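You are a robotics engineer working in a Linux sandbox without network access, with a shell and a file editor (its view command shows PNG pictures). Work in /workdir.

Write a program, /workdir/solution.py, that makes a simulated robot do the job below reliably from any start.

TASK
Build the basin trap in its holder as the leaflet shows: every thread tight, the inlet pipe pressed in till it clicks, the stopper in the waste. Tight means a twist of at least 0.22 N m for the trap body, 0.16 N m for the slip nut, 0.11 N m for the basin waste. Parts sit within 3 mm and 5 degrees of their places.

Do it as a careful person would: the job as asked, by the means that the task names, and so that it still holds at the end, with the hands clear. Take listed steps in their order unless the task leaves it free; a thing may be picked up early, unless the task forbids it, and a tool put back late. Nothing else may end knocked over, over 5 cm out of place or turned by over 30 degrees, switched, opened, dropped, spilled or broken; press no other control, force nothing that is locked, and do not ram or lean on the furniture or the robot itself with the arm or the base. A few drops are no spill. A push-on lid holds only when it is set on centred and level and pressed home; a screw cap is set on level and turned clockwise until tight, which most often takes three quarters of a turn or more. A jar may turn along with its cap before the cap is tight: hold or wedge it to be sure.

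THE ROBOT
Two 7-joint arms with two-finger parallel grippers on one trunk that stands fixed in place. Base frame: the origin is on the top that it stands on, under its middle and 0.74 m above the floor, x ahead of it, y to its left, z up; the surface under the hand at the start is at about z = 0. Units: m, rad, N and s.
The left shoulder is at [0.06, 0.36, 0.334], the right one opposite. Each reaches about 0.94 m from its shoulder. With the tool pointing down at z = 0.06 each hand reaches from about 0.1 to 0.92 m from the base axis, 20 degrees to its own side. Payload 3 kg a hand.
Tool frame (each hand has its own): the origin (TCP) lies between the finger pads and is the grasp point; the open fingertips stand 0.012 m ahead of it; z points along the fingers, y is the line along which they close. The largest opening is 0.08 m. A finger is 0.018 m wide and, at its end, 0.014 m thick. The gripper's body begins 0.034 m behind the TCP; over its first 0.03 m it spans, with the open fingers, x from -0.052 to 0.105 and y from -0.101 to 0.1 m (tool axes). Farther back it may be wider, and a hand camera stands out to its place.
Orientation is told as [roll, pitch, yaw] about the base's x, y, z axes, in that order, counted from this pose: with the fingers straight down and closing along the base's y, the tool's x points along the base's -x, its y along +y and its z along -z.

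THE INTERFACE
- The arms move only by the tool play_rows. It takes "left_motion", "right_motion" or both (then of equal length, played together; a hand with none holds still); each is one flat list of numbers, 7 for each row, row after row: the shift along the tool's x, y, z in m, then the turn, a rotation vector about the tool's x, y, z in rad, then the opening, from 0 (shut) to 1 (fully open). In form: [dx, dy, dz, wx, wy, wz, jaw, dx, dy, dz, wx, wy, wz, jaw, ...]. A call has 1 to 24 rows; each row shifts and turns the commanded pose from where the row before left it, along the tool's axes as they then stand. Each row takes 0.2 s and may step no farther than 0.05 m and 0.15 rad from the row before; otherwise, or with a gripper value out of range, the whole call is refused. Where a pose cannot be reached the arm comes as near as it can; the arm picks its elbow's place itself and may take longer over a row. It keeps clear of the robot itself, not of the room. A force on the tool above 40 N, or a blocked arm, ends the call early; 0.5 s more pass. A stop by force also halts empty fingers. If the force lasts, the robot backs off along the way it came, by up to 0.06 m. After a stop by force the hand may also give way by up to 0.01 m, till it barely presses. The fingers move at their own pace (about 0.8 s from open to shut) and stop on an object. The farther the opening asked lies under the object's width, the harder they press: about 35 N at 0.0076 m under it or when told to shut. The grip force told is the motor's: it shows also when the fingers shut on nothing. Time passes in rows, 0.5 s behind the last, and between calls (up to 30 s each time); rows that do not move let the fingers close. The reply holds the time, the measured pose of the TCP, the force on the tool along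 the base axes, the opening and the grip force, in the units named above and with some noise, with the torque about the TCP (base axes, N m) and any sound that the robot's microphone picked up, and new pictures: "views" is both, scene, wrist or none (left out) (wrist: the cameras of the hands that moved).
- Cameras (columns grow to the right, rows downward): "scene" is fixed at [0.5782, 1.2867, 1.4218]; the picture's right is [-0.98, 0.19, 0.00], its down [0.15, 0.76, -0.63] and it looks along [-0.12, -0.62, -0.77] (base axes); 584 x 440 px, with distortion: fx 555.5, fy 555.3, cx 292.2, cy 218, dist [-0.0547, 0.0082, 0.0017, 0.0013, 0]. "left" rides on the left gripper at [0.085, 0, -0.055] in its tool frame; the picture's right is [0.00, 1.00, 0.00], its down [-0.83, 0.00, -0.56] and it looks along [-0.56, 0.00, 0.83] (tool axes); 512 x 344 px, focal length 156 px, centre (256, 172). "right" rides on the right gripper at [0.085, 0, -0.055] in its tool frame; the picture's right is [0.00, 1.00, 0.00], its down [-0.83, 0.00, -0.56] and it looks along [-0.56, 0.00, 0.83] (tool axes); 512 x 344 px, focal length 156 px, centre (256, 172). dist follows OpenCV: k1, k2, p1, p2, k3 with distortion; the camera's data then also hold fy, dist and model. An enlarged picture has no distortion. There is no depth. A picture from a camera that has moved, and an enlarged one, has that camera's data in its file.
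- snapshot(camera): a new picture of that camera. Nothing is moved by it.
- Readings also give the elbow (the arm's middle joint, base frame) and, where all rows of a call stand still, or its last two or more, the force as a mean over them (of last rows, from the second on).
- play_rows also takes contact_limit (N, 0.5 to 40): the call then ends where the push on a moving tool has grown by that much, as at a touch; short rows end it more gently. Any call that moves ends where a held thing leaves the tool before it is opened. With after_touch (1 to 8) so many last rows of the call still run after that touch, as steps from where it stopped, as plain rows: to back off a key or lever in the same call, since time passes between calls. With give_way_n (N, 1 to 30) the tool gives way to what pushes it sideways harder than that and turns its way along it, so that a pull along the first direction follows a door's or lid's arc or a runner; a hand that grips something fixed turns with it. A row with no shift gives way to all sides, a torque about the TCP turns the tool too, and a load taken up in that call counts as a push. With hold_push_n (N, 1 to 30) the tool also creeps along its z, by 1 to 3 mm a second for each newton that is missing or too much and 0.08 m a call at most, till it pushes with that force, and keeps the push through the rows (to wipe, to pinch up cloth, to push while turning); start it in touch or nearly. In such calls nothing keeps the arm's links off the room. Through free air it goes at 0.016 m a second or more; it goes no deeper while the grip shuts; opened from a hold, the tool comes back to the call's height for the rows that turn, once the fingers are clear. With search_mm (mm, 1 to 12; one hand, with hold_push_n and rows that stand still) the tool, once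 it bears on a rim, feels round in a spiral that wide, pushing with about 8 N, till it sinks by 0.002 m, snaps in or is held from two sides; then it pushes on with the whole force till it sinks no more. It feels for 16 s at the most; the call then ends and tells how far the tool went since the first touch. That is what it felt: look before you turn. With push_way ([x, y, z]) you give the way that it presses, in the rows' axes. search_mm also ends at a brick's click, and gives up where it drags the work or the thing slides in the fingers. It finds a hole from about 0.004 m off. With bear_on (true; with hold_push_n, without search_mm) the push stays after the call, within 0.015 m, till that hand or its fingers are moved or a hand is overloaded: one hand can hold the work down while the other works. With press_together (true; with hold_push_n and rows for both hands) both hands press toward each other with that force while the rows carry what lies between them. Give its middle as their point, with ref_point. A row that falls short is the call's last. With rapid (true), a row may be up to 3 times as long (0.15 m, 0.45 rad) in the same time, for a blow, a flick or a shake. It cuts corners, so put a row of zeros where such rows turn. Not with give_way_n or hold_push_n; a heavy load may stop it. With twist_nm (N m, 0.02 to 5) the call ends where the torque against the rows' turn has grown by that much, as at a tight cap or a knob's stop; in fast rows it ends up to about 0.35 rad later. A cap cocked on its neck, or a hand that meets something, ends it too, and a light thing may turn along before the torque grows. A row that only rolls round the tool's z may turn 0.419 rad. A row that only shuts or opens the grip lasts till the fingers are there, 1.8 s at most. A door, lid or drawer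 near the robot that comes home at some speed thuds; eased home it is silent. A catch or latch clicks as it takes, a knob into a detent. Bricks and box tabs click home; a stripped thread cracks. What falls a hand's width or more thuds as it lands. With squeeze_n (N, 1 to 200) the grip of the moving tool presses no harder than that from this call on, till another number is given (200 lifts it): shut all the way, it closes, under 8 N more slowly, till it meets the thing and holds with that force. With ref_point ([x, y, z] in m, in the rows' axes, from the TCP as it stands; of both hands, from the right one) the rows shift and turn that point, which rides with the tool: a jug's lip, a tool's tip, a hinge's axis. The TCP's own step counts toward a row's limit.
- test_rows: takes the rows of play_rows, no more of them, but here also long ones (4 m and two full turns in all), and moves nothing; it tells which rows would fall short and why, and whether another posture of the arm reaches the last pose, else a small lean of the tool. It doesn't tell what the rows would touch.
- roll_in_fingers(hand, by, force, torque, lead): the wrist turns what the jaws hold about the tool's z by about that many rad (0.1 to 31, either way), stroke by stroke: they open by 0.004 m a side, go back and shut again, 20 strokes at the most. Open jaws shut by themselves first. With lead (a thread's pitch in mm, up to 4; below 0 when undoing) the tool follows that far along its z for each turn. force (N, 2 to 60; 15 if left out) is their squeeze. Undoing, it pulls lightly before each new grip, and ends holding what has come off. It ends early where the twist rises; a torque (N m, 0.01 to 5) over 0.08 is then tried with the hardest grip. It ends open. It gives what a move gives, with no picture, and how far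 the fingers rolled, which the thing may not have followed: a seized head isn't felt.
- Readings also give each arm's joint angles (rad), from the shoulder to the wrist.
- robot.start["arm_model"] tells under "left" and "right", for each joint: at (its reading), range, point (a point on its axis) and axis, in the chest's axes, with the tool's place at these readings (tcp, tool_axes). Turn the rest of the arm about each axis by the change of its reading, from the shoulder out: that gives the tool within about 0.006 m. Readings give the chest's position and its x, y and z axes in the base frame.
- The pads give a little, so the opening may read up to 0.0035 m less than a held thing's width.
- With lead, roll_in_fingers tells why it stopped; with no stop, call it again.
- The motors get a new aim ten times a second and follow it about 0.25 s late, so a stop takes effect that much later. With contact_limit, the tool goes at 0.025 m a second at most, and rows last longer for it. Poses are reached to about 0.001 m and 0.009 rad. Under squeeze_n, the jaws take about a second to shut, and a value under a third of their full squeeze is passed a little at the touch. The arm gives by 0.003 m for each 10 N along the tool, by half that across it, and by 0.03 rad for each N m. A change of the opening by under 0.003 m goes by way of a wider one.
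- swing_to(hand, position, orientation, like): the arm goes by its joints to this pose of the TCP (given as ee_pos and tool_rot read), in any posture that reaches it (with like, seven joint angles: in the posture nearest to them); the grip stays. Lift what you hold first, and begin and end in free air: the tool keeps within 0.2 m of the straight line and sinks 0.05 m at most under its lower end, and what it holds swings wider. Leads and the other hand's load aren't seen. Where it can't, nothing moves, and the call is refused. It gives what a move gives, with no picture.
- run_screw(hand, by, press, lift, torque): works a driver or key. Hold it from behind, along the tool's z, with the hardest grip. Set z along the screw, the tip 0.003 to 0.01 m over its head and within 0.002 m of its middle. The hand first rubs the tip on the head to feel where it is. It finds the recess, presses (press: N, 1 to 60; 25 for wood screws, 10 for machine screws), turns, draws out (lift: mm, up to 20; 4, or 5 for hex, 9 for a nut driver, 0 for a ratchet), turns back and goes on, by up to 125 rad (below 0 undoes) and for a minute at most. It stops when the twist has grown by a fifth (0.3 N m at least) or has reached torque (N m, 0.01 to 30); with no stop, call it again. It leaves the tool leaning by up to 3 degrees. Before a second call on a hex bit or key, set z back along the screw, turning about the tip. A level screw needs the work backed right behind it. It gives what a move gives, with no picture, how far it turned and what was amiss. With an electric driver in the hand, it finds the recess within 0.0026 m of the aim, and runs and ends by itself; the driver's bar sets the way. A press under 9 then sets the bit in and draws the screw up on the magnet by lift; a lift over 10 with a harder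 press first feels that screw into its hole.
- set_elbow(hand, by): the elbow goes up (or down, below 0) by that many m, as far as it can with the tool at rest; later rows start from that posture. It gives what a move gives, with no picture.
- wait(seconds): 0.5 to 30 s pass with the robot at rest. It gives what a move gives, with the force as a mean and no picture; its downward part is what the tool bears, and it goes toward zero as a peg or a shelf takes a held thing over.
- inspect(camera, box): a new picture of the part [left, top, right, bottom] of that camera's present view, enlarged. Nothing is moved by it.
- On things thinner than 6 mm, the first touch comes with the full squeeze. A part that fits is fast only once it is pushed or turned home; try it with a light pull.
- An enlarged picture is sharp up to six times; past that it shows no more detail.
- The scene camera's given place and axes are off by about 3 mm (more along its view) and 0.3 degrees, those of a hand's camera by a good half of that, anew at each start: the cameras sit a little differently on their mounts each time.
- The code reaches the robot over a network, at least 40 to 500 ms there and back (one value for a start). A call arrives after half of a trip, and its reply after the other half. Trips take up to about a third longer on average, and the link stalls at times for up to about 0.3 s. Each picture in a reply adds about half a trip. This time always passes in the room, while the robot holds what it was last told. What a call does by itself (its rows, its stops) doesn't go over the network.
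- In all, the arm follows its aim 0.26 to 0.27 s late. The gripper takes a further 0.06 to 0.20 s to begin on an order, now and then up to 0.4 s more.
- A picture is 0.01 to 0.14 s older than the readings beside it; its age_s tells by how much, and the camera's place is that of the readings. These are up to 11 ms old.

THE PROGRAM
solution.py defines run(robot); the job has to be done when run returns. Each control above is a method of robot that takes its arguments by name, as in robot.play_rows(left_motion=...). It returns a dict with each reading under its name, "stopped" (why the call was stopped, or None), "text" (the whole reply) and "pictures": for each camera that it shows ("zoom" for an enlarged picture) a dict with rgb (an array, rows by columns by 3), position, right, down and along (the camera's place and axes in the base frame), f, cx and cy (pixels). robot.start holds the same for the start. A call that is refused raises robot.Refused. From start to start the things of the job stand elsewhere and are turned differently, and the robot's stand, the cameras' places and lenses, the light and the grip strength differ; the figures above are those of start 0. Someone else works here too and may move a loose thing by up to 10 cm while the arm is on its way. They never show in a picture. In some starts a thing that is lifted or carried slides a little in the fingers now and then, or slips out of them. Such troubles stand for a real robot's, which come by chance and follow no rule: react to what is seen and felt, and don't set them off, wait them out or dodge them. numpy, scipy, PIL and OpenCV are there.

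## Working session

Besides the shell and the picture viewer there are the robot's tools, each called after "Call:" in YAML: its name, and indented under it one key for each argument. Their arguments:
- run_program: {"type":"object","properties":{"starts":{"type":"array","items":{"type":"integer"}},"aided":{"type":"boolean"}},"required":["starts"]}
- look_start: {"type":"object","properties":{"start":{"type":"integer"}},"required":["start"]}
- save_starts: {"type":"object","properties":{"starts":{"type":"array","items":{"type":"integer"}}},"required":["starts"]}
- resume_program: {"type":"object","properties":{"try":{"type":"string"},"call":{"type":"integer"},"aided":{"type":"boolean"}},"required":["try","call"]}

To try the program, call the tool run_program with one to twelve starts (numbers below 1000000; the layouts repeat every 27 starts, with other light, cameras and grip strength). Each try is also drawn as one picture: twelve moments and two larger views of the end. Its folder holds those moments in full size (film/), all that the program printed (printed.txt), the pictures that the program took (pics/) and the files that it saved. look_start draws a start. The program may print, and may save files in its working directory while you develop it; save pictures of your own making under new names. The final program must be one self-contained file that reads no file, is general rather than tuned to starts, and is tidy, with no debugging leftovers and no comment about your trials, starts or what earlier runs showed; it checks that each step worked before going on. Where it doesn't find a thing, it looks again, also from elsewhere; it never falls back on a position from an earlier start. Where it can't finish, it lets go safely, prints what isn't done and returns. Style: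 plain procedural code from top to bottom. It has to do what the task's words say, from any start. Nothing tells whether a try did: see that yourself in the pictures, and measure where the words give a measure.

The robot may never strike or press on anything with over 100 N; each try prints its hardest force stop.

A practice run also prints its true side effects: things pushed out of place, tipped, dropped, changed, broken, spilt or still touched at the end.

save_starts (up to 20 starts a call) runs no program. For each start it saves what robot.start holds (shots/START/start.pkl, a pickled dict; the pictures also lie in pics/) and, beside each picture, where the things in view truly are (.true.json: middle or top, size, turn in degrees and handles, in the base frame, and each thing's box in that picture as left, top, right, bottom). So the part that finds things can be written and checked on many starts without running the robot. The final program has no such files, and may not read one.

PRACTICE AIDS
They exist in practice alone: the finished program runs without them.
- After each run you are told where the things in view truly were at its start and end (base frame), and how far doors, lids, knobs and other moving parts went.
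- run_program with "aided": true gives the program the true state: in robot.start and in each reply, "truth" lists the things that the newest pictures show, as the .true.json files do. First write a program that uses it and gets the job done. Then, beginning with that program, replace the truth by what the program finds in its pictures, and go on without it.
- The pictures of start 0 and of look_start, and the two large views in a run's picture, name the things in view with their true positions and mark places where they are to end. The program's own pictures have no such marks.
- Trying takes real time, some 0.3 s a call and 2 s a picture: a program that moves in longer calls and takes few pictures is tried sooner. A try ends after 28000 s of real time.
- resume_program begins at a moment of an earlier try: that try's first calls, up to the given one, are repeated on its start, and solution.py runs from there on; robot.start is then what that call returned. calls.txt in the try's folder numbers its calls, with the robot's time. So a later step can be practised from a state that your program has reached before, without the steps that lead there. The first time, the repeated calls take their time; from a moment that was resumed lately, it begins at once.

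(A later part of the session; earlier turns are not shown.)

View /workdir/tmp/a.png

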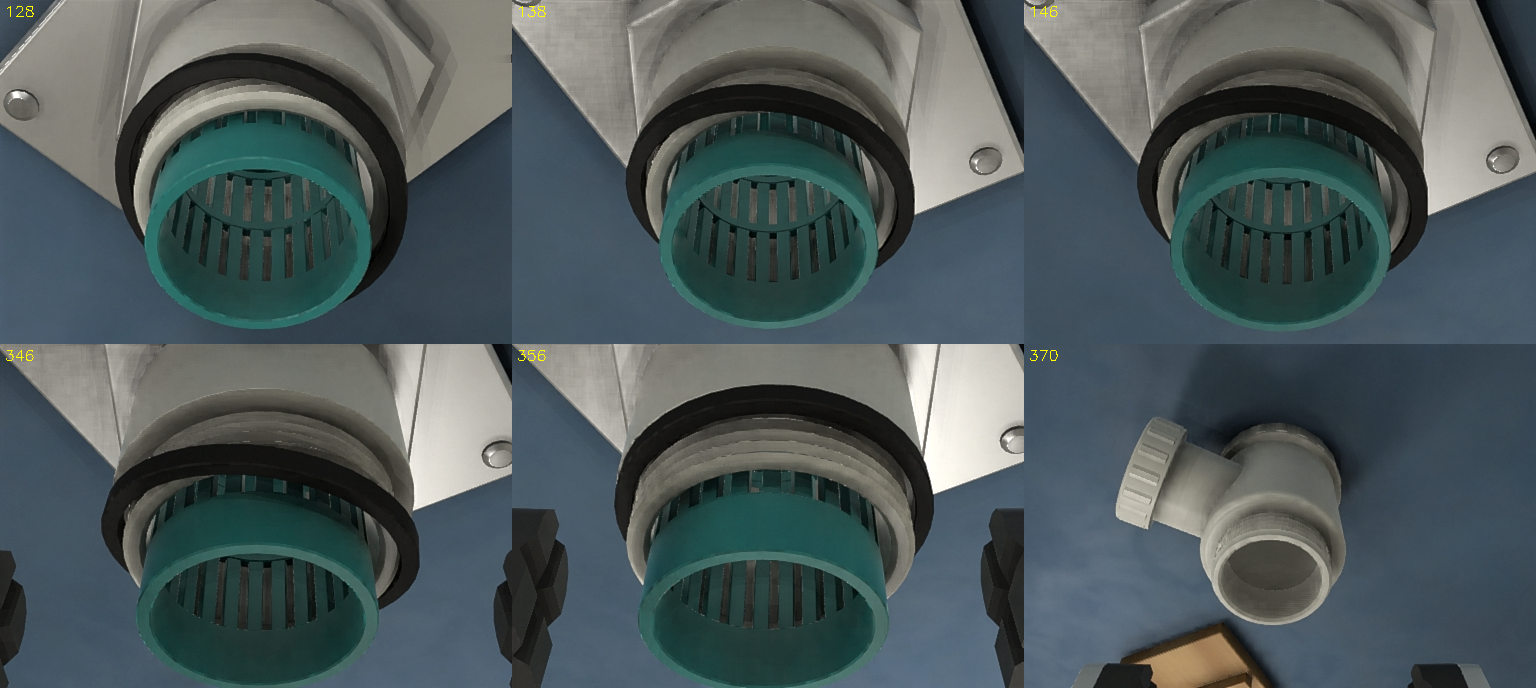

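```bash
cd /workdir; ls; wc -l src/*.py; cat mk.sh; cat src/00_head.py src/10_parts.py src/20_kin.py
```

```text
dev.py
devlib.py
ex1.py
ex2.py
ex3.py
ex4.py
ex5.py
exhead.py
exp_drop.py
harness.py
mk.sh
mock.py
mont.py
pics
runs
shots
solution.py
src
start0
sub.py
tmp
vw.py
   22 src/00_head.py
   85 src/10_parts.py
  184 src/20_kin.py
  161 src/30_move.py
   98 src/40_see.py
  242 src/45_fit.py
  238 src/47_find.py
  248 src/50_plan.py
  217 src/60_look.py
  410 src/70_work.py
 1905 total
#!/bin/bash
# mk.sh [state.pkl] -> dev solution ; mk.sh final -> plain solution
cd /workdir
if [ "$1" = final ]; then cat src/*.py > solution.py; else echo -n "$1" > tmp/resume.txt; cat src/*.py harness.py > solution.py; fi
python3 -c "import ast;ast.parse(open('solution.py').read())"
import cv2
import numpy as np
from scipy.spatial.transform import Rotation as Rot

HANDS = ('left', 'right')
UP = np.array([0., 0., 1.])
TOOL_DOWN = np.diag([-1., 1., -1.])
FULL_OPENING, FINGERTIP, FINGER_WIDTH = 0.08, 0.012, 0.018
# The turns of the tool about the vertical, and its leans about the closing line, among which plans choose.
YAWS, LEANS = np.radians(np.arange(0, 360, 15)), (0, 0.3, -0.3, 0.6, -0.6, -0.8, 1.0, 1.25)

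# What the program knows at the moment: the robot, its last readings and the things on the table.
S = {}


class Trouble(Exception):
    """A step went wrong in a way that the step itself cannot mend."""


class Missing(Trouble):
    """A part is not where it was held or put."""

# ---------------------------------------------------------------- the things of the job

def shape(colour, outline, rims):
    """A turned part: its section as (radius, height) in mm, and which corners of it show as sharp circles.

    From the section follow the tilt at which the part tips over, and the tilts at which it can lie on the table.
    """
    outline = np.array(outline, float) / 1000
    hull = outline[cv2.convexHull(np.float32(outline), returnPoints=False)[:, 0]]
    sides = [side for side in np.roll(hull, -1, 0) - hull if side[1] > 0.012]
    return dict(colour=colour, outline=outline, rims=outline[rims], hull=hull, radius=outline[:, 0].max(),
                height=outline[:, 1].max(), tipping=np.arctan2(outline[1, 0], outline[:, 1].mean()),
                lying=[np.arctan2(rise, out) for out, rise in sides])


def foot_height(name, axes):
    """How high the middle of a part's foot is when the part rests on the table with these axes."""
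    radii, heights = PARTS[name]['hull'].T
    return (radii * np.hypot(*axes[:2, 2]) - heights * axes[2, 2]).max()


PARTS = {
    'trap cup': shape('pale', [(0, 0), (22.5, 0), (22.5, 14), (28.95, 14.2), (29.1, 40.3), (24, 40.3), (25, 52),
                               (21, 52), (20.3, 51), (20.3, 14), (0, 14)], [3, 4, 6, 7]),
    'hair catcher': shape('teal', [(0, 0), (19.85, 0), (20, 52), (17.7, 52), (17.5, 2), (0, 2)], [1, 2, 3]),
    'cup seal': shape('black', [(26.2, 0), (28.85, 0), (29.1, 4), (25.75, 4)], [0, 1, 2, 3]),
    'trap body': shape('pale', [(25, 0), (29.55, 0), (29.5, 12), (26, 12), (26, 60), (24, 62), (18.5, 62), (19, 74),
                                (16.7, 74), (16.3, 60), (22, 60)], [1, 7, 8]),
    'dip pipe': shape('pale', [(13.5, 0), (15.75, 0), (16, 90), (19.4, 90), (19.4, 91.85), (16, 92), (16.05, 110),
                               (13.5, 110)], [1, 4, 6, 7]),
    'neck seal': shape('red', [(17.3, 0), (19.25, 0), (19.55, 6), (16.5, 6)], [0, 1, 2, 3]),
    'slip nut': shape('pale', [(20, 0), (24.7, 0), (24.7, 22.3), (23, 24), (16.65, 24), (16.8, 20.3), (20, 20.3)],
                      [1, 2, 4, 5]),
    'inlet pipe': shape('pale', [(10.4, 0), (12.55, 0), (13, 15), (16, 15), (16, 32), (25.1, 32.5), (25.1, 48),
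                                 (22.15, 48), (21.2, 47), (21.2, 35), (10.45, 35)], [1, 5, 6, 7, 10]),
    'waste washer': shape('blue', [(14.6, 0), (20.05, 0), (20.35, 4), (14.1, 4)], [0, 1, 2, 3]),
    'basin waste': shape('chrome', [(17, 0), (20.15, 0), (20.5, 29), (29.25, 29.1), (29.3, 35.9), (28, 37), (18, 37),
                                    (17, 36)], [1, 3, 4, 6]),
    'waste stopper': shape('black', [(0, 0), (16.5, 0), (16.5, 8), (21.15, 8.3), (21.15, 10.6), (20, 12.4), (7, 12.5),
                                     (7, 26.2), (5, 28.5), (0, 28.5)], [3, 5, 8]),
}
SEALS = ('cup seal', 'neck seal', 'waste washer')
SOFT_SEALS, SQUASHED = SEALS[:2], 0.465
# The rim on which a ring may hang: its height and radius, where a finger presses and how far it wipes outward.
RIMS = {'cup seal': (0.062, 0.024, 0.031, 0.007), 'neck seal': (0.1496, 0.0145, 0.014, 0.007),
        'waste washer': (0.1826, 0.023, 0.027, -0.007)}
# How far from the length of the board the fingers may close on a seal without meeting the rib under it.
ASLANT = {'cup seal': 0.72, 'neck seal': 0.5, 'waste washer': 0.95}
HEX_FOOT = 0.0222
# The outlet of the trap body: its height, and its pipe and its ring as (from, to, radius) along the body's x.
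OUTLET_HEIGHT, OUTLET = 0.0373, np.array([(0.026, 0.0442, 0.0157), (0.0442, 0.056, 0.0194)])
HOLDER_PLATE = (0.0602, 0.05, 0.0095)
HOLDER_HEXAGONS, HOLDER_TOP = (0.0237, 0.0342), 0.02245
BOARD, RIB_TOP = (0.11, 0.038, 0.01), 0.018
LEAFLET_WIDTH, LEAFLET_DEPTH, LEAFLET_HEIGHT, LEAFLET_LEAN = 0.42, 0.195, 0.265, 0.125

TABLE_COLOUR = np.array([52., 73., 97.])
THREAD_PITCH, TURN_TO_TIGHT = 0.0024, np.radians(732)
# Where the second hand holds the inlet pipe, and how far the first can turn the waste above it at a time.
STEADY_HEIGHT, STROKE = 0.155, 1.1


def step(grip, width, squeeze, seat, run=0.0, twist=0.0):
    """A step of the leaflet; lengths are given in mm.

    The part is gripped at a height over its foot, where the fingers read the width.
    Its foot ends at the seat's height; a threaded part is set on higher by its run and turned to the twist (N m).
    """
    return dict(grip=grip / 1000, width=width / 1000, squeeze=squeeze, seat=seat / 1000, rest=(seat + run) / 1000,
                twist=twist)


STEPS = {
    'trap cup': step(36, 56.5, 30, 10),
    'hair catcher': step(52, 39.1, 20, 23.9),
    'cup seal': step(10.5, 26.6, 10, 50),
    'trap body': step(76, 39, 30, 54, run=4.8, twist=0.31),
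    'dip pipe': step(106, 31.5, 25, 39.6),
    'neck seal': step(10.5, 18.2, 10, 131.6),
    'slip nut': step(15, 49.4, 25, 118.1, run=6.3, twist=0.23),
    'inlet pipe': step(40, 49.4, 30, 134.6),
    'waste washer': step(11, 40, 10, 169.5),
    'basin waste': step(36, 57.1, 30, 173, run=5.8, twist=0.16),
    'waste stopper': step(27, 13, 25, 202),
}
# ---------------------------------------------------------------- geometry of the robot

# Balls that fill the right arm (the left is its mirror image): link, place from the shoulder at zero angles, radius.
LINK_BALLS = np.array([
    [1, 0, 0, -.17, .06], [1, 0, -.01, -.11, .062], [1, 0, -.045, -.055, .06], [1, 0, -.07, 0, .062],
    [2, 0, 0, 0, .06], [2, 0, .07, 0, .062], [2, 0, .045, .055, .06], [2, 0, .01, .11, .062], [2, 0, 0, .17, .06],
    [3, 0, 0, .22, .058], [3, .035, .03, .27, .056], [3, .0825, .055, .316, .058],
    [4, .0825, -.055, .316, .058], [4, .04, -.03, .365, .056], [4, 0, 0, .415, .058],
    [5, 0, 0, .47, .058], [5, 0, .04, .525, .052], [5, 0, .072, .585, .042], [5, 0, .085, .64, .042],
    [5, 0, .075, .7, .056], [6, 0, 0, .7, .054], [6, -.045, 0, .695, .05], [6, -.088, 0, .66, .05],
    [6, -.088, 0, .715, .047], [7, -.088, 0, .76, .046], [7, -.088, 0, .79, .046]])
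# Balls that fill the gripper's body and its camera, in the tool frame.
HAND_BALLS = np.array(
    [[0, y, -.058, .025] for y in np.linspace(-.075, .075, 7)]
    + [[0, y, -.088, .031] for y in np.linspace(-.072, .072, 5)]
    + [[0, y, z, r] for y, z, r in ((-.088, -.048, .016), (.088, -.048, .016), (-.06, -.125, .03), (.06, -.125, .03))]
    + [[-.036, y, z, .02] for y in (-.014, .014) for z in (-.058, -.08)]
    + [[.09, 0, -.062, .022], [.06, 0, -.08, .014]])
# Balls that fill the feet of both arms and the mast between them, in the base frame.
STAND_BALLS = np.array(
    [[x, side * .36 + y, z, r] for side in (1, -1)
     for x, y, z, r in ((.06, 0, .03, .072), (.06, 0, .1, .066), (-.02, 0, .05, .084), (.01, .06, .01, .034),
                        (.01, -.06, .01, .034), (.06, 0, .18, .064))]
    + [[0, 0, .025, .056], [0, 0, .07, .042]]
    + [[x, y, .1, .018] for x in (-.09, -.05, .02, .045, .068) for y in (-.014, .014)]
    + [[-.226 * (z - .11), 0, z, .028] for z in np.arange(.13, 1.1, .04)])
SHOULDERS = np.array([[.06, .36, .33], [.06, -.36, .33]])
# The robot's own control keeps an arm out of a cylinder round each foot (radius, top), and this far from the other.
FOOT_GUARD, ARM_GAP = (0.108, 0.19), 0.024


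def unit(v):
    return v / np.linalg.norm(v, axis=-1, keepdims=True)


def heading(angle):
    return np.stack([np.cos(angle), np.sin(angle), 0 * angle], -1)


def bearing(vector):
    return np.arctan2(vector[..., 1], vector[..., 0])


def wrap(angle, period=2 * np.pi):
    return (angle + period / 2) % period - period / 2


def turned(vector):
    return Rot.from_rotvec(vector).as_matrix()


def tool_axes(yaw, pitch=0.0, roll=0.0):
    """Tool axes for the angles as the robot tells them."""
    return Rot.from_euler('xyz', np.stack(np.broadcast_arrays(roll, pitch, yaw), -1)).as_matrix() @ TOOL_DOWN


def tool_angles(axes):
    return Rot.from_matrix(axes @ TOOL_DOWN).as_euler('xyz')


def load_arm(start, hand):
    """The arm's joints and tool in the base frame with all angles at zero."""
    model = start['arm_model'][hand]
    turn, shift, points, axes = np.eye(3), np.array(start['chest position'], float), [], []
    for point, axis, angle in zip(np.array(model['point']), unit(np.array(model['axis'])), model['at']):
        points.append(turn @ point + shift)
        axes.append(turn @ axis)
        back = turned(-angle * axis)
        shift, turn = shift + turn @ (point - back @ point), turn @ back
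    mirror = [1, -1 if hand == 'left' else 1, 1]
    return dict(points=np.array(points), axes=np.array(axes), range=np.array(model['range']),
                cross=np.array([np.cross(np.eye(3), axis) for axis in axes]),
                tcp=turn @ model['tcp'] + shift, tool=turn @ np.array(model['tool_axes']).T,
                balls=LINK_BALLS[:, 1:4] * mirror + points[0])


def forward(hand, q):
    """For rows of joint angles: the TCP, the tool axes, and each link's turn and shift."""
    arm, q = S['arm'][hand], np.atleast_2d(q)
    turn, shift, turns, shifts = np.eye(3)[None], np.zeros((1, 3)), [], []
    for i, (k, point) in enumerate(zip(arm['cross'], arm['points'])):
        angle = q[:, i, None, None]
        step = np.eye(3) + np.sin(angle) * k + (1 - np.cos(angle)) * (k @ k)
        shift, turn = shift + (turn @ (point - step @ point)[..., None])[..., 0], turn @ step
        turns.append(turn)
        shifts.append(shift)
    return turn @ arm['tcp'] + shift, turn @ arm['tool'], np.stack(turns, 1), np.stack(shifts, 1)


def inverse(hand, place, axes, q, rounds=30, margin=0.05):
    """Joint angles near the rows of q that reach the poses, and which of them do."""
    arm, q = S['arm'][hand], np.array(np.atleast_2d(q), float)
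    low, high = arm['range'][:, 0] + margin, arm['range'][:, 1] - margin
    for left in range(rounds, -1, -1):
        q = np.clip(q, low, high)
        tcp, tool, turns, shifts = forward(hand, q)
        error = np.hstack([place - tcp, 0.3 * Rot.from_matrix(axes @ tool.transpose(0, 2, 1)).as_rotvec()])
        done = np.linalg.norm(error, axis=1) < 5e-4
        if left == 0 or done.all():
            return q, done
        axis = np.einsum('nkij,kj->nki', turns, arm['axes'])
        lever = tcp[:, None] - np.einsum('nkij,kj->nki', turns, arm['points']) - shifts
        jacobian = np.concatenate([np.cross(axis, lever), 0.3 * axis], 2)
        for _ in range(2):
            square = jacobian.transpose(0, 2, 1) @ jacobian + 4e-4 * np.eye(6)
            step = (jacobian @ np.linalg.solve(square, error[..., None]))[..., 0]
            jacobian = jacobian * ~((q <= low) & (step < 0) | (q >= high) & (step > 0))[..., None]
        q = q + step * np.minimum(1, 0.5 / (np.abs(step).max(1, keepdims=True) + 1e-9))


def postures(hand, place, axes, tries=6):
    """Several elbow-up postures for each pose: the index of the pose and the joint angles."""
    arm, side = S['arm'][hand], -1 if hand == 'left' else 1
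    axes = axes.reshape(-1, 3, 3)
    index = np.repeat(np.arange(len(axes)), tries)
    place, axes = np.broadcast_to(place, (len(axes), 3))[index], axes[index]
    wrist = place - 0.2 * axes[:, :, 2] - arm['points'][0]
    swing, reach, yaw = bearing(wrist), np.hypot(wrist[:, 0], wrist[:, 1]), bearing(axes[:, :, 1]) - np.pi / 2
    middle = arm['range'][6].mean()
    q = np.tile([0., 0., 0., 0., 0., 1., 0.], (len(index), 1))
    q[:, 0], q[:, 1], q[:, 3] = side * swing, 2.2 * reach - 0.9, 3.6 - 3 * reach
    q[:, 6] = middle + wrap(side * (swing - yaw) - middle)
    scatter = S['random'].normal(size=q.shape) * [.7, .5, .7, .1, .7, .3, .5]
    scatter[::tries] = 0
    q, done = inverse(hand, place, axes, q + scatter)
    return index[done], q[done]


def awkwardness(hand, q):
    """How far postures are from an upright elbow with room left in every joint."""
    limits = S['arm'][hand]['range']
    room = np.minimum(q - limits[:, 0], limits[:, 1] - q)
    elbow = robot_balls(hand, q, 0)[0][:, 11:13, 2].mean(1)
    return (0.25 * (q[:, 2] ** 2 + q[:, 4] ** 2) + 12 * (np.maximum(0.3 - room, 0) ** 2).sum(1)
            + 8 * np.maximum(0.5 - elbow, 0) + 3 * np.maximum(0.95 - q[:, 3], 0))


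def robot_balls(hand, q, opening, load=()):
    """Middles and radii of the balls that fill an arm, its gripper, its fingers and its load."""
    tcp, tool, turns, shifts = forward(hand, q)
    link = LINK_BALLS[:, 0].astype(int) - 1
    fingers = [[0, side * (opening / 2 + y), z, r] for side in (1, -1)
               for y, z, r in ((.006, .001, .011), (.012, -.02, .014))]
    local = np.vstack([HAND_BALLS, fingers, *load])
    middles = np.concatenate([np.einsum('nbij,bj->nbi', turns[:, link], S['arm'][hand]['balls']) + shifts[:, link],
                              np.einsum('nij,bj->nbi', tool, local[:, :3]) + tcp[:, None]], 1)
    return middles, np.concatenate([LINK_BALLS[:, 4], local[:, 3]])


def ball_gap(middles, radii, others, other_radii):
    """The least gap, for each row, between two sets of balls."""
    square = ((middles ** 2).sum(-1)[..., None] + (others ** 2).sum(-1)[..., None, :]
              - 2 * middles @ np.swapaxes(others, -1, -2))
    return (np.sqrt(np.maximum(square, 0)) - radii[:, None] - other_radii).min((1, 2))


def cylinder_gap(middles, radii, x, y, radius, top):
    """The least gap, for each row, between balls and an upright cylinder."""
    out, over = np.hypot(middles[..., 0] - x, middles[..., 1] - y) - radius, middles[..., 2] - top
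    return (np.hypot(np.maximum(out, 0), np.maximum(over, 0)) + np.minimum(np.maximum(out, over), 0) - radii).min(1)


def clearance(hand, q, opening, load=(), skip=(), alone=False):
    """The least gap, for each posture, to the robot itself, the room and the things not in skip."""
    middles, radii = robot_balls(hand, q, opening, load)
    body, other = slice(len(LINK_BALLS), len(LINK_BALLS) + len(HAND_BALLS)), other_hand(hand)
    theirs, their_radii = robot_balls(other, joints(other), FULL_OPENING, S['load'][other])
    if alone:
        theirs, their_radii = SHOULDERS[None, [HANDS.index(other)]], np.array([0.058])
    gaps = [2 * (ball_gap(middles, radii, theirs[0], their_radii) - ARM_GAP),
            ball_gap(middles[:, 19:], radii[19:], middles[:, :9], radii[:9]) - 0.01,
            2 * ((middles[:, 9:body.stop, 2] - radii[9:body.stop]).min(1) - 0.005)]
    gaps += [3 * (np.abs(middles[:, body] - barred).max((1, 2)) - 0.012) for barred in S['barred']]
    middles, radii = middles[:, 9:], radii[9:]
    gaps.append(ball_gap(middles, radii, STAND_BALLS[:, :3], STAND_BALLS[:, 3]) - 0.005)
    gaps += [3 * cylinder_gap(middles, radii, x, y, *FOOT_GUARD) for x, y, _ in SHOULDERS]
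    gaps += [cylinder_gap(middles, radii, *cylinder) for name, cylinder in obstacles() if name not in skip]
    gaps += [((middles @ planes[:, :3].T - planes[:, 3]).max(-1) - radii).min(1) for planes in S['solids'].values()]
    return np.min(gaps, 0)


def other_hand(hand):
    return HANDS[1 - HANDS.index(hand)]
```

```bash
cd /workdir; cat src/30_move.py src/40_see.py
```

```text
# ---------------------------------------------------------------- moving

def call(control, **arguments):
    """Use a control of the robot and keep its readings."""
    reply = getattr(S['robot'], control)(**arguments)
    if 'left_ee_pos' in reply:
        S['now'] = reply
    S['sounds'] += str(reply.get('heard', ''))
    if S['held'] and 'left the tool' in str(reply.get('stopped')):
        raise Missing('the %s slipped from the fingers' % S['held'])
    return reply


def joints(hand):
    return np.array(S['now'][hand + '_joint angles'])


def pose(hand):
    roll, pitch, yaw = S['now'][hand + '_tool_rot']
    return np.array(S['now'][hand + '_ee_pos']), tool_axes(yaw, pitch, roll)


def wrist_turn(hand):
    """The turn about the vertical that brings the last joint of a hand that points down to mid-range."""
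    arm, q = S['arm'][hand], joints(hand)
    return (arm['range'][6].mean() - q[6]) * (forward(hand, q)[2][0, 6] @ arm['axes'][6])[2]


def play(hand, steps, **options):
    """Play rows of six numbers with the grip as last told."""
    rows = [float(value) for step in steps for value in (*step, S['jaw'][hand])]
    return call('play_rows', **{hand + '_motion': rows}, **options)


def bar(place, axes):
    """Keep the plans of this step away from a pose that the robot would not take."""
    S['barred'].append(place + HAND_BALLS[:, :3] @ axes.T)


def shift(hand, offset, turn=(0, 0, 0), stride=0.03, **options):
    """Shift and turn the tool in a straight line; both are given along the base axes."""
    axes, offset = pose(hand)[1], np.array(offset, float)
    turn = axes.T @ turn
    count = int(max(1, np.ceil(np.linalg.norm(offset) / stride), np.ceil(np.linalg.norm(turn) / 0.14)))
    steps = [[*((axes @ turned(turn * i / count)).T @ offset / count), *(turn / count)] for i in range(count)]
    for first in range(0, count, 24):
        reply = play(hand, steps[first:first + 24], **options)
        if reply['stopped']:
            break
    return reply


def glide(hand, place, axes=None, **options):
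    """Go to a pose in a straight line."""
    here, now = pose(hand)
    turn = np.zeros(3) if axes is None else Rot.from_matrix(axes @ now.T).as_rotvec()
    return shift(hand, place - here, turn, **options)


def set_opening(hand, opening, **options):
    S['jaw'][hand] = float(np.clip(opening / FULL_OPENING, 0, 1))
    return play(hand, np.zeros((2, 6)), **options)


def way_is_free(hand, start, goal, need):
    """Whether the straight way by the joints keeps the gap needed, or near its ends as much as they have."""
    count = int(np.abs(goal - start).max() / 0.04) + 3
    way = np.linspace(start, goal, count)
    gap = clearance(hand, way, S['now'][hand + '_opening'], S['load'][hand])
    tcp = forward(hand, way)[0]
    least = np.minimum(gap[0] + 0.15 * np.linalg.norm(tcp - tcp[0], axis=1),
                       gap[-1] + 0.15 * np.linalg.norm(tcp - tcp[-1], axis=1)) - 0.003
    return (gap >= np.minimum(need, least)).all() and tcp[:, 2].min() > min(tcp[0, 2], tcp[-1, 2]) - 0.02


def stops_between(hand, start, goal):
    """Random raised postures near the straight way, and folded ones all round; the shortest detours first."""
    random = S['random']
    near = start + random.uniform(-0.1, 1.1, (150, 1)) * (goal - start) + random.normal(size=(150, 7)) * 0.15
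    tcp, tool = forward(hand, near)[:2]
    tcp += random.normal(size=tcp.shape) * 0.06
    tcp[:, 2] = np.maximum(tcp[:, 2], random.uniform(0.2, 0.48, len(tcp)))
    folded = start + random.uniform(-0.2, 1.2, (150, 1)) * (goal - start)
    folded[:, 1:6] = random.uniform([-1.4, -0.5, 1.5, -0.4, -0.4], [0.3, 0.5, 2.8, 0.4, 0.4], (150, 5))
    folded[:, 5] += np.pi - folded[:, 1] - folded[:, 3]
    limits = S['arm'][hand]['range']
    stops = np.clip(np.vstack([inverse(hand, tcp, tool, near)[0], folded]), limits[:, 0] + 0.1, limits[:, 1] - 0.1)
    return stops[np.argsort(np.linalg.norm(stops - start, axis=1) + np.linalg.norm(stops - goal, axis=1))]


def find_way(hand, goal):
    """Postures that lead to the goal through free air, found by growing ways from both ends till they meet."""
    start = joints(hand)
    for need in (0.035, 0.02, 0.008):
        if way_is_free(hand, start, goal, need):
            return [goal]
        stops, trees = stops_between(hand, start, goal), ([[start]], [[goal]])
        for stop in stops[clearance(hand, stops, S['now'][hand + '_opening'], S['load'][hand]) > need]:
            links = []
            for tree in trees:
                nearest = tree[:1] + sorted(tree[1:], key=lambda way: np.linalg.norm(way[-1] - stop))[:2]
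                link = next((way for way in nearest if way_is_free(hand, way[-1], stop, need)), None)
                if link:
                    tree.append(link + [stop])
                    links.append(link)
            if len(links) == 2:
                return links[0][1:] + [stop] + links[1][::-1]
    return None


def travel(hand, goal):
    """Bring the arm into a posture, in swings short enough to keep to the planned way."""
    free = clearance(hand, goal, S['now'][hand + '_opening'], S['load'][hand])[0] > -0.002
    way = find_way(hand, goal) if free else None
    if way is None:
        raise Trouble('no free way for the %s arm' % hand)
    for stop in way:
        start = joints(hand)
        count = int(np.ceil(max(np.abs(stop - start)[:6].max() / 0.6, abs(stop[6] - start[6]) / 1.5, 1e-3)))
        for q in np.linspace(start, stop, count + 1)[1:]:
            tcp, tool = forward(hand, q)[:2]
            try:
                reply = call('swing_to', hand=hand, position=tcp[0].tolist(),
                             orientation=tool_angles(tool[0]).tolist(), like=q.tolist())
            except S['robot'].Refused as refusal:
                bar(tcp[0], tool[0])
                raise Trouble('the %s arm cannot swing there: %s' % (hand, refusal))
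            if reply['stopped']:
                raise Trouble('the %s arm was stopped: %s' % (hand, reply['stopped']))
    call('wait', seconds=0.5)


def approach(hand, place, axes, way=UP):
    """Come up to a pose from the side that way points to, in stages and stopping at a touch; tells if it got there."""
    for distance in (0.02, 0.007, 0):
        if (pose(hand)[0] - place) @ way > distance + 0.003 or distance == 0:
            reply = glide(hand, place + distance * way, axes, contact_limit=6)
            if 'out of reach' in reply['text'] and np.linalg.norm(pose(hand)[0] - place - distance * way) > 0.003:
                bar(place, axes)
                return False
            if reply['stopped']:
                return False
    return True


def settle(hand, place, within):
    """Bob over a place till the arm, which lands a little differently each time, stands that near to it."""
    for slack in np.linspace(1, 3, 25):
        here, axes = pose(hand)
        if np.linalg.norm((place - here)[:2]) < within * slack and abs(place[2] - here[2]) < 0.001 * slack:
            break
        play(hand, [[*(axes.T @ offset), 0, 0, 0] for offset in (0.002 * UP, 0.6 * (place - here) - 0.002 * UP)])


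def push_down(hand, force, rows=6, **options):
    """Let the tool creep down till it pushes with a force."""
    way = -pose(hand)[1][2]
    if way[2] < 0.999:
        options['push_way'] = way.tolist()
    return play(hand, np.zeros((rows, 6)), hold_push_n=force, **options)

# ---------------------------------------------------------------- pictures

def view_of(hand, picture):
    """A picture with its camera's data and the places of the arms when it was taken."""
    return dict(hand=hand, place=np.array(picture['position']), rgb=np.array(picture['rgb'], np.float32),
                axes=np.array([picture['right'], picture['down'], picture['along']]).T, f=picture['f'],
                middle=np.array([picture['cx'], picture['cy']]) - 0.5, readings=S['now'])


def camera(view, error=None):
    """The true place and axes of a view's camera, given how it sits on its mount."""
    error = S['mount error'][view['hand']] if error is None else error
    return view['place'] + view['axes'] @ error[:3], view['axes'] @ turned(error[3:])


def project(view, points, error=None):
    place, axes = camera(view, error)
    local = (points - place) @ axes
    return local[..., :2] / np.maximum(local[..., 2:], 1e-3) * view['f'] + view['middle']


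def in_picture(view, pixels, border=1):
    return ((pixels > border) & (pixels < np.array(view['rgb'].shape[1::-1]) - 1 - border)).all(-1)


def sample(image, pixels):
    """The image's values at rows of places between pixels; zero outside."""
    flat = np.asarray(pixels, np.float32).reshape(-1, 2)
    padded = np.resize(flat, (len(flat) // 1024 + 1, 1024, 2))
    values = cv2.remap(image, padded, None, cv2.INTER_LINEAR).reshape(-1, *image.shape[2:])
    return values[:len(flat)].reshape(pixels.shape[:-1] + image.shape[2:])


def present_view(hand):
    """The wide view that the hand's camera has now, without a picture."""
    (tcp, axes), view = pose(hand), S['lens'][hand]
    return dict(view, place=tcp + axes @ view['place'], axes=axes @ view['axes'])


def snapshot(hand):
    return view_of(hand, call('snapshot', camera=hand)['pictures'][hand])


def enlarge(hand, box):
    return view_of(hand, call('inspect', camera=hand, box=[int(v) for v in box])['pictures']['zoom'])


def close_up(hand, points):
    """An enlarged picture that shows all of the points."""
    view = present_view(hand)
    pixels, size = project(view, points), np.array(view['rgb'].shape[1::-1])
    half = size * np.clip((np.ptp(pixels, axis=0) / size).max(), 1 / 6, 1) / 2
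    middle = np.clip((pixels.min(0) + pixels.max(0)) / 2, half, size - half)
    return enlarge(hand, [*(middle - half), *(middle + half)])


def cage(name, foot, axes, margin):
    """Points that enclose a part with a margin."""
    around = heading(np.linspace(0, 2 * np.pi, 12, endpoint=False)) * (PARTS[name]['radius'] + margin)
    return foot + np.vstack([around, around + PARTS[name]['height'] * UP]) @ axes.T


def hidden_by_robot(view, points, swell=0.004):
    """Which of the points lie behind the robot's arms, feet or mast as the view's camera sees them."""
    eye, readings = camera(view)[0], view['readings']
    balls = [robot_balls(hand, readings[hand + '_joint angles'], readings[hand + '_opening']) for hand in HANDS]
    middles = np.vstack([STAND_BALLS[:, :3]] + [ball[0][0] for ball in balls]) - eye
    radii = np.concatenate([STAND_BALLS[:, 3]] + [ball[1] for ball in balls]) + swell
    keep = np.linalg.norm(middles, axis=1) > radii + 0.01
    rays = points - eye
    length = np.linalg.norm(rays, axis=1, keepdims=True)
    along = rays / length @ middles[keep].T
    nearest = np.clip(along, 0, length)
    return ((middles[keep] ** 2).sum(1) - 2 * nearest * along + nearest ** 2 < radii[keep] ** 2).any(1)


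def ramp(value, low, high):
    return np.clip((value - low) / (high - low), 0, 1).astype(np.float32)


def colour_classes(rgb):
    """How much each pixel looks like each kind of thing, in a picture balanced on the table's colour."""
    total = rgb.sum(-1) + 12
    red, green, blue = np.moveaxis(rgb, -1, 0)
    blueness, greenness, light = (blue - red) / total, (2 * green - red - blue) / total, total / 234
    plain = ramp(np.abs(greenness), 0.14, 0.08)
    table = ramp(blueness, 0.10, 0.16) * plain * ramp(light, 0.22, 0.36)
    groove = light / cv2.morphologyEx(light, cv2.MORPH_CLOSE, np.ones((9, 9)))
    grey = ramp(blueness, 0.16, 0.1) * ramp(blueness, -0.09, -0.04) * plain
    return dict(
        table=table, pale=grey * ramp(light, 0.3, 0.5),
        chrome=np.maximum(1 - table, ramp(light, 1.4, 1.8)) * ramp(blueness, -0.2, -0.12) * plain,
        teal=ramp(greenness, 0.07, 0.14) * ramp(blueness, 0.05, 0.12),
        black=np.maximum(ramp(light, 0.7, 0.5) * grey, ramp(groove, 0.85, 0.6) * plain * ramp(blueness, 0.16, 0.1)),
        red=ramp(greenness, -0.07, -0.16) * ramp(blueness, -0.1, -0.2),
        blue=ramp(blueness, 0.22, 0.28) * ramp(greenness, 0.04, -0.02),
        wood=ramp(blueness, -0.03, -0.08) * ramp(greenness, -0.14, -0.08))
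```

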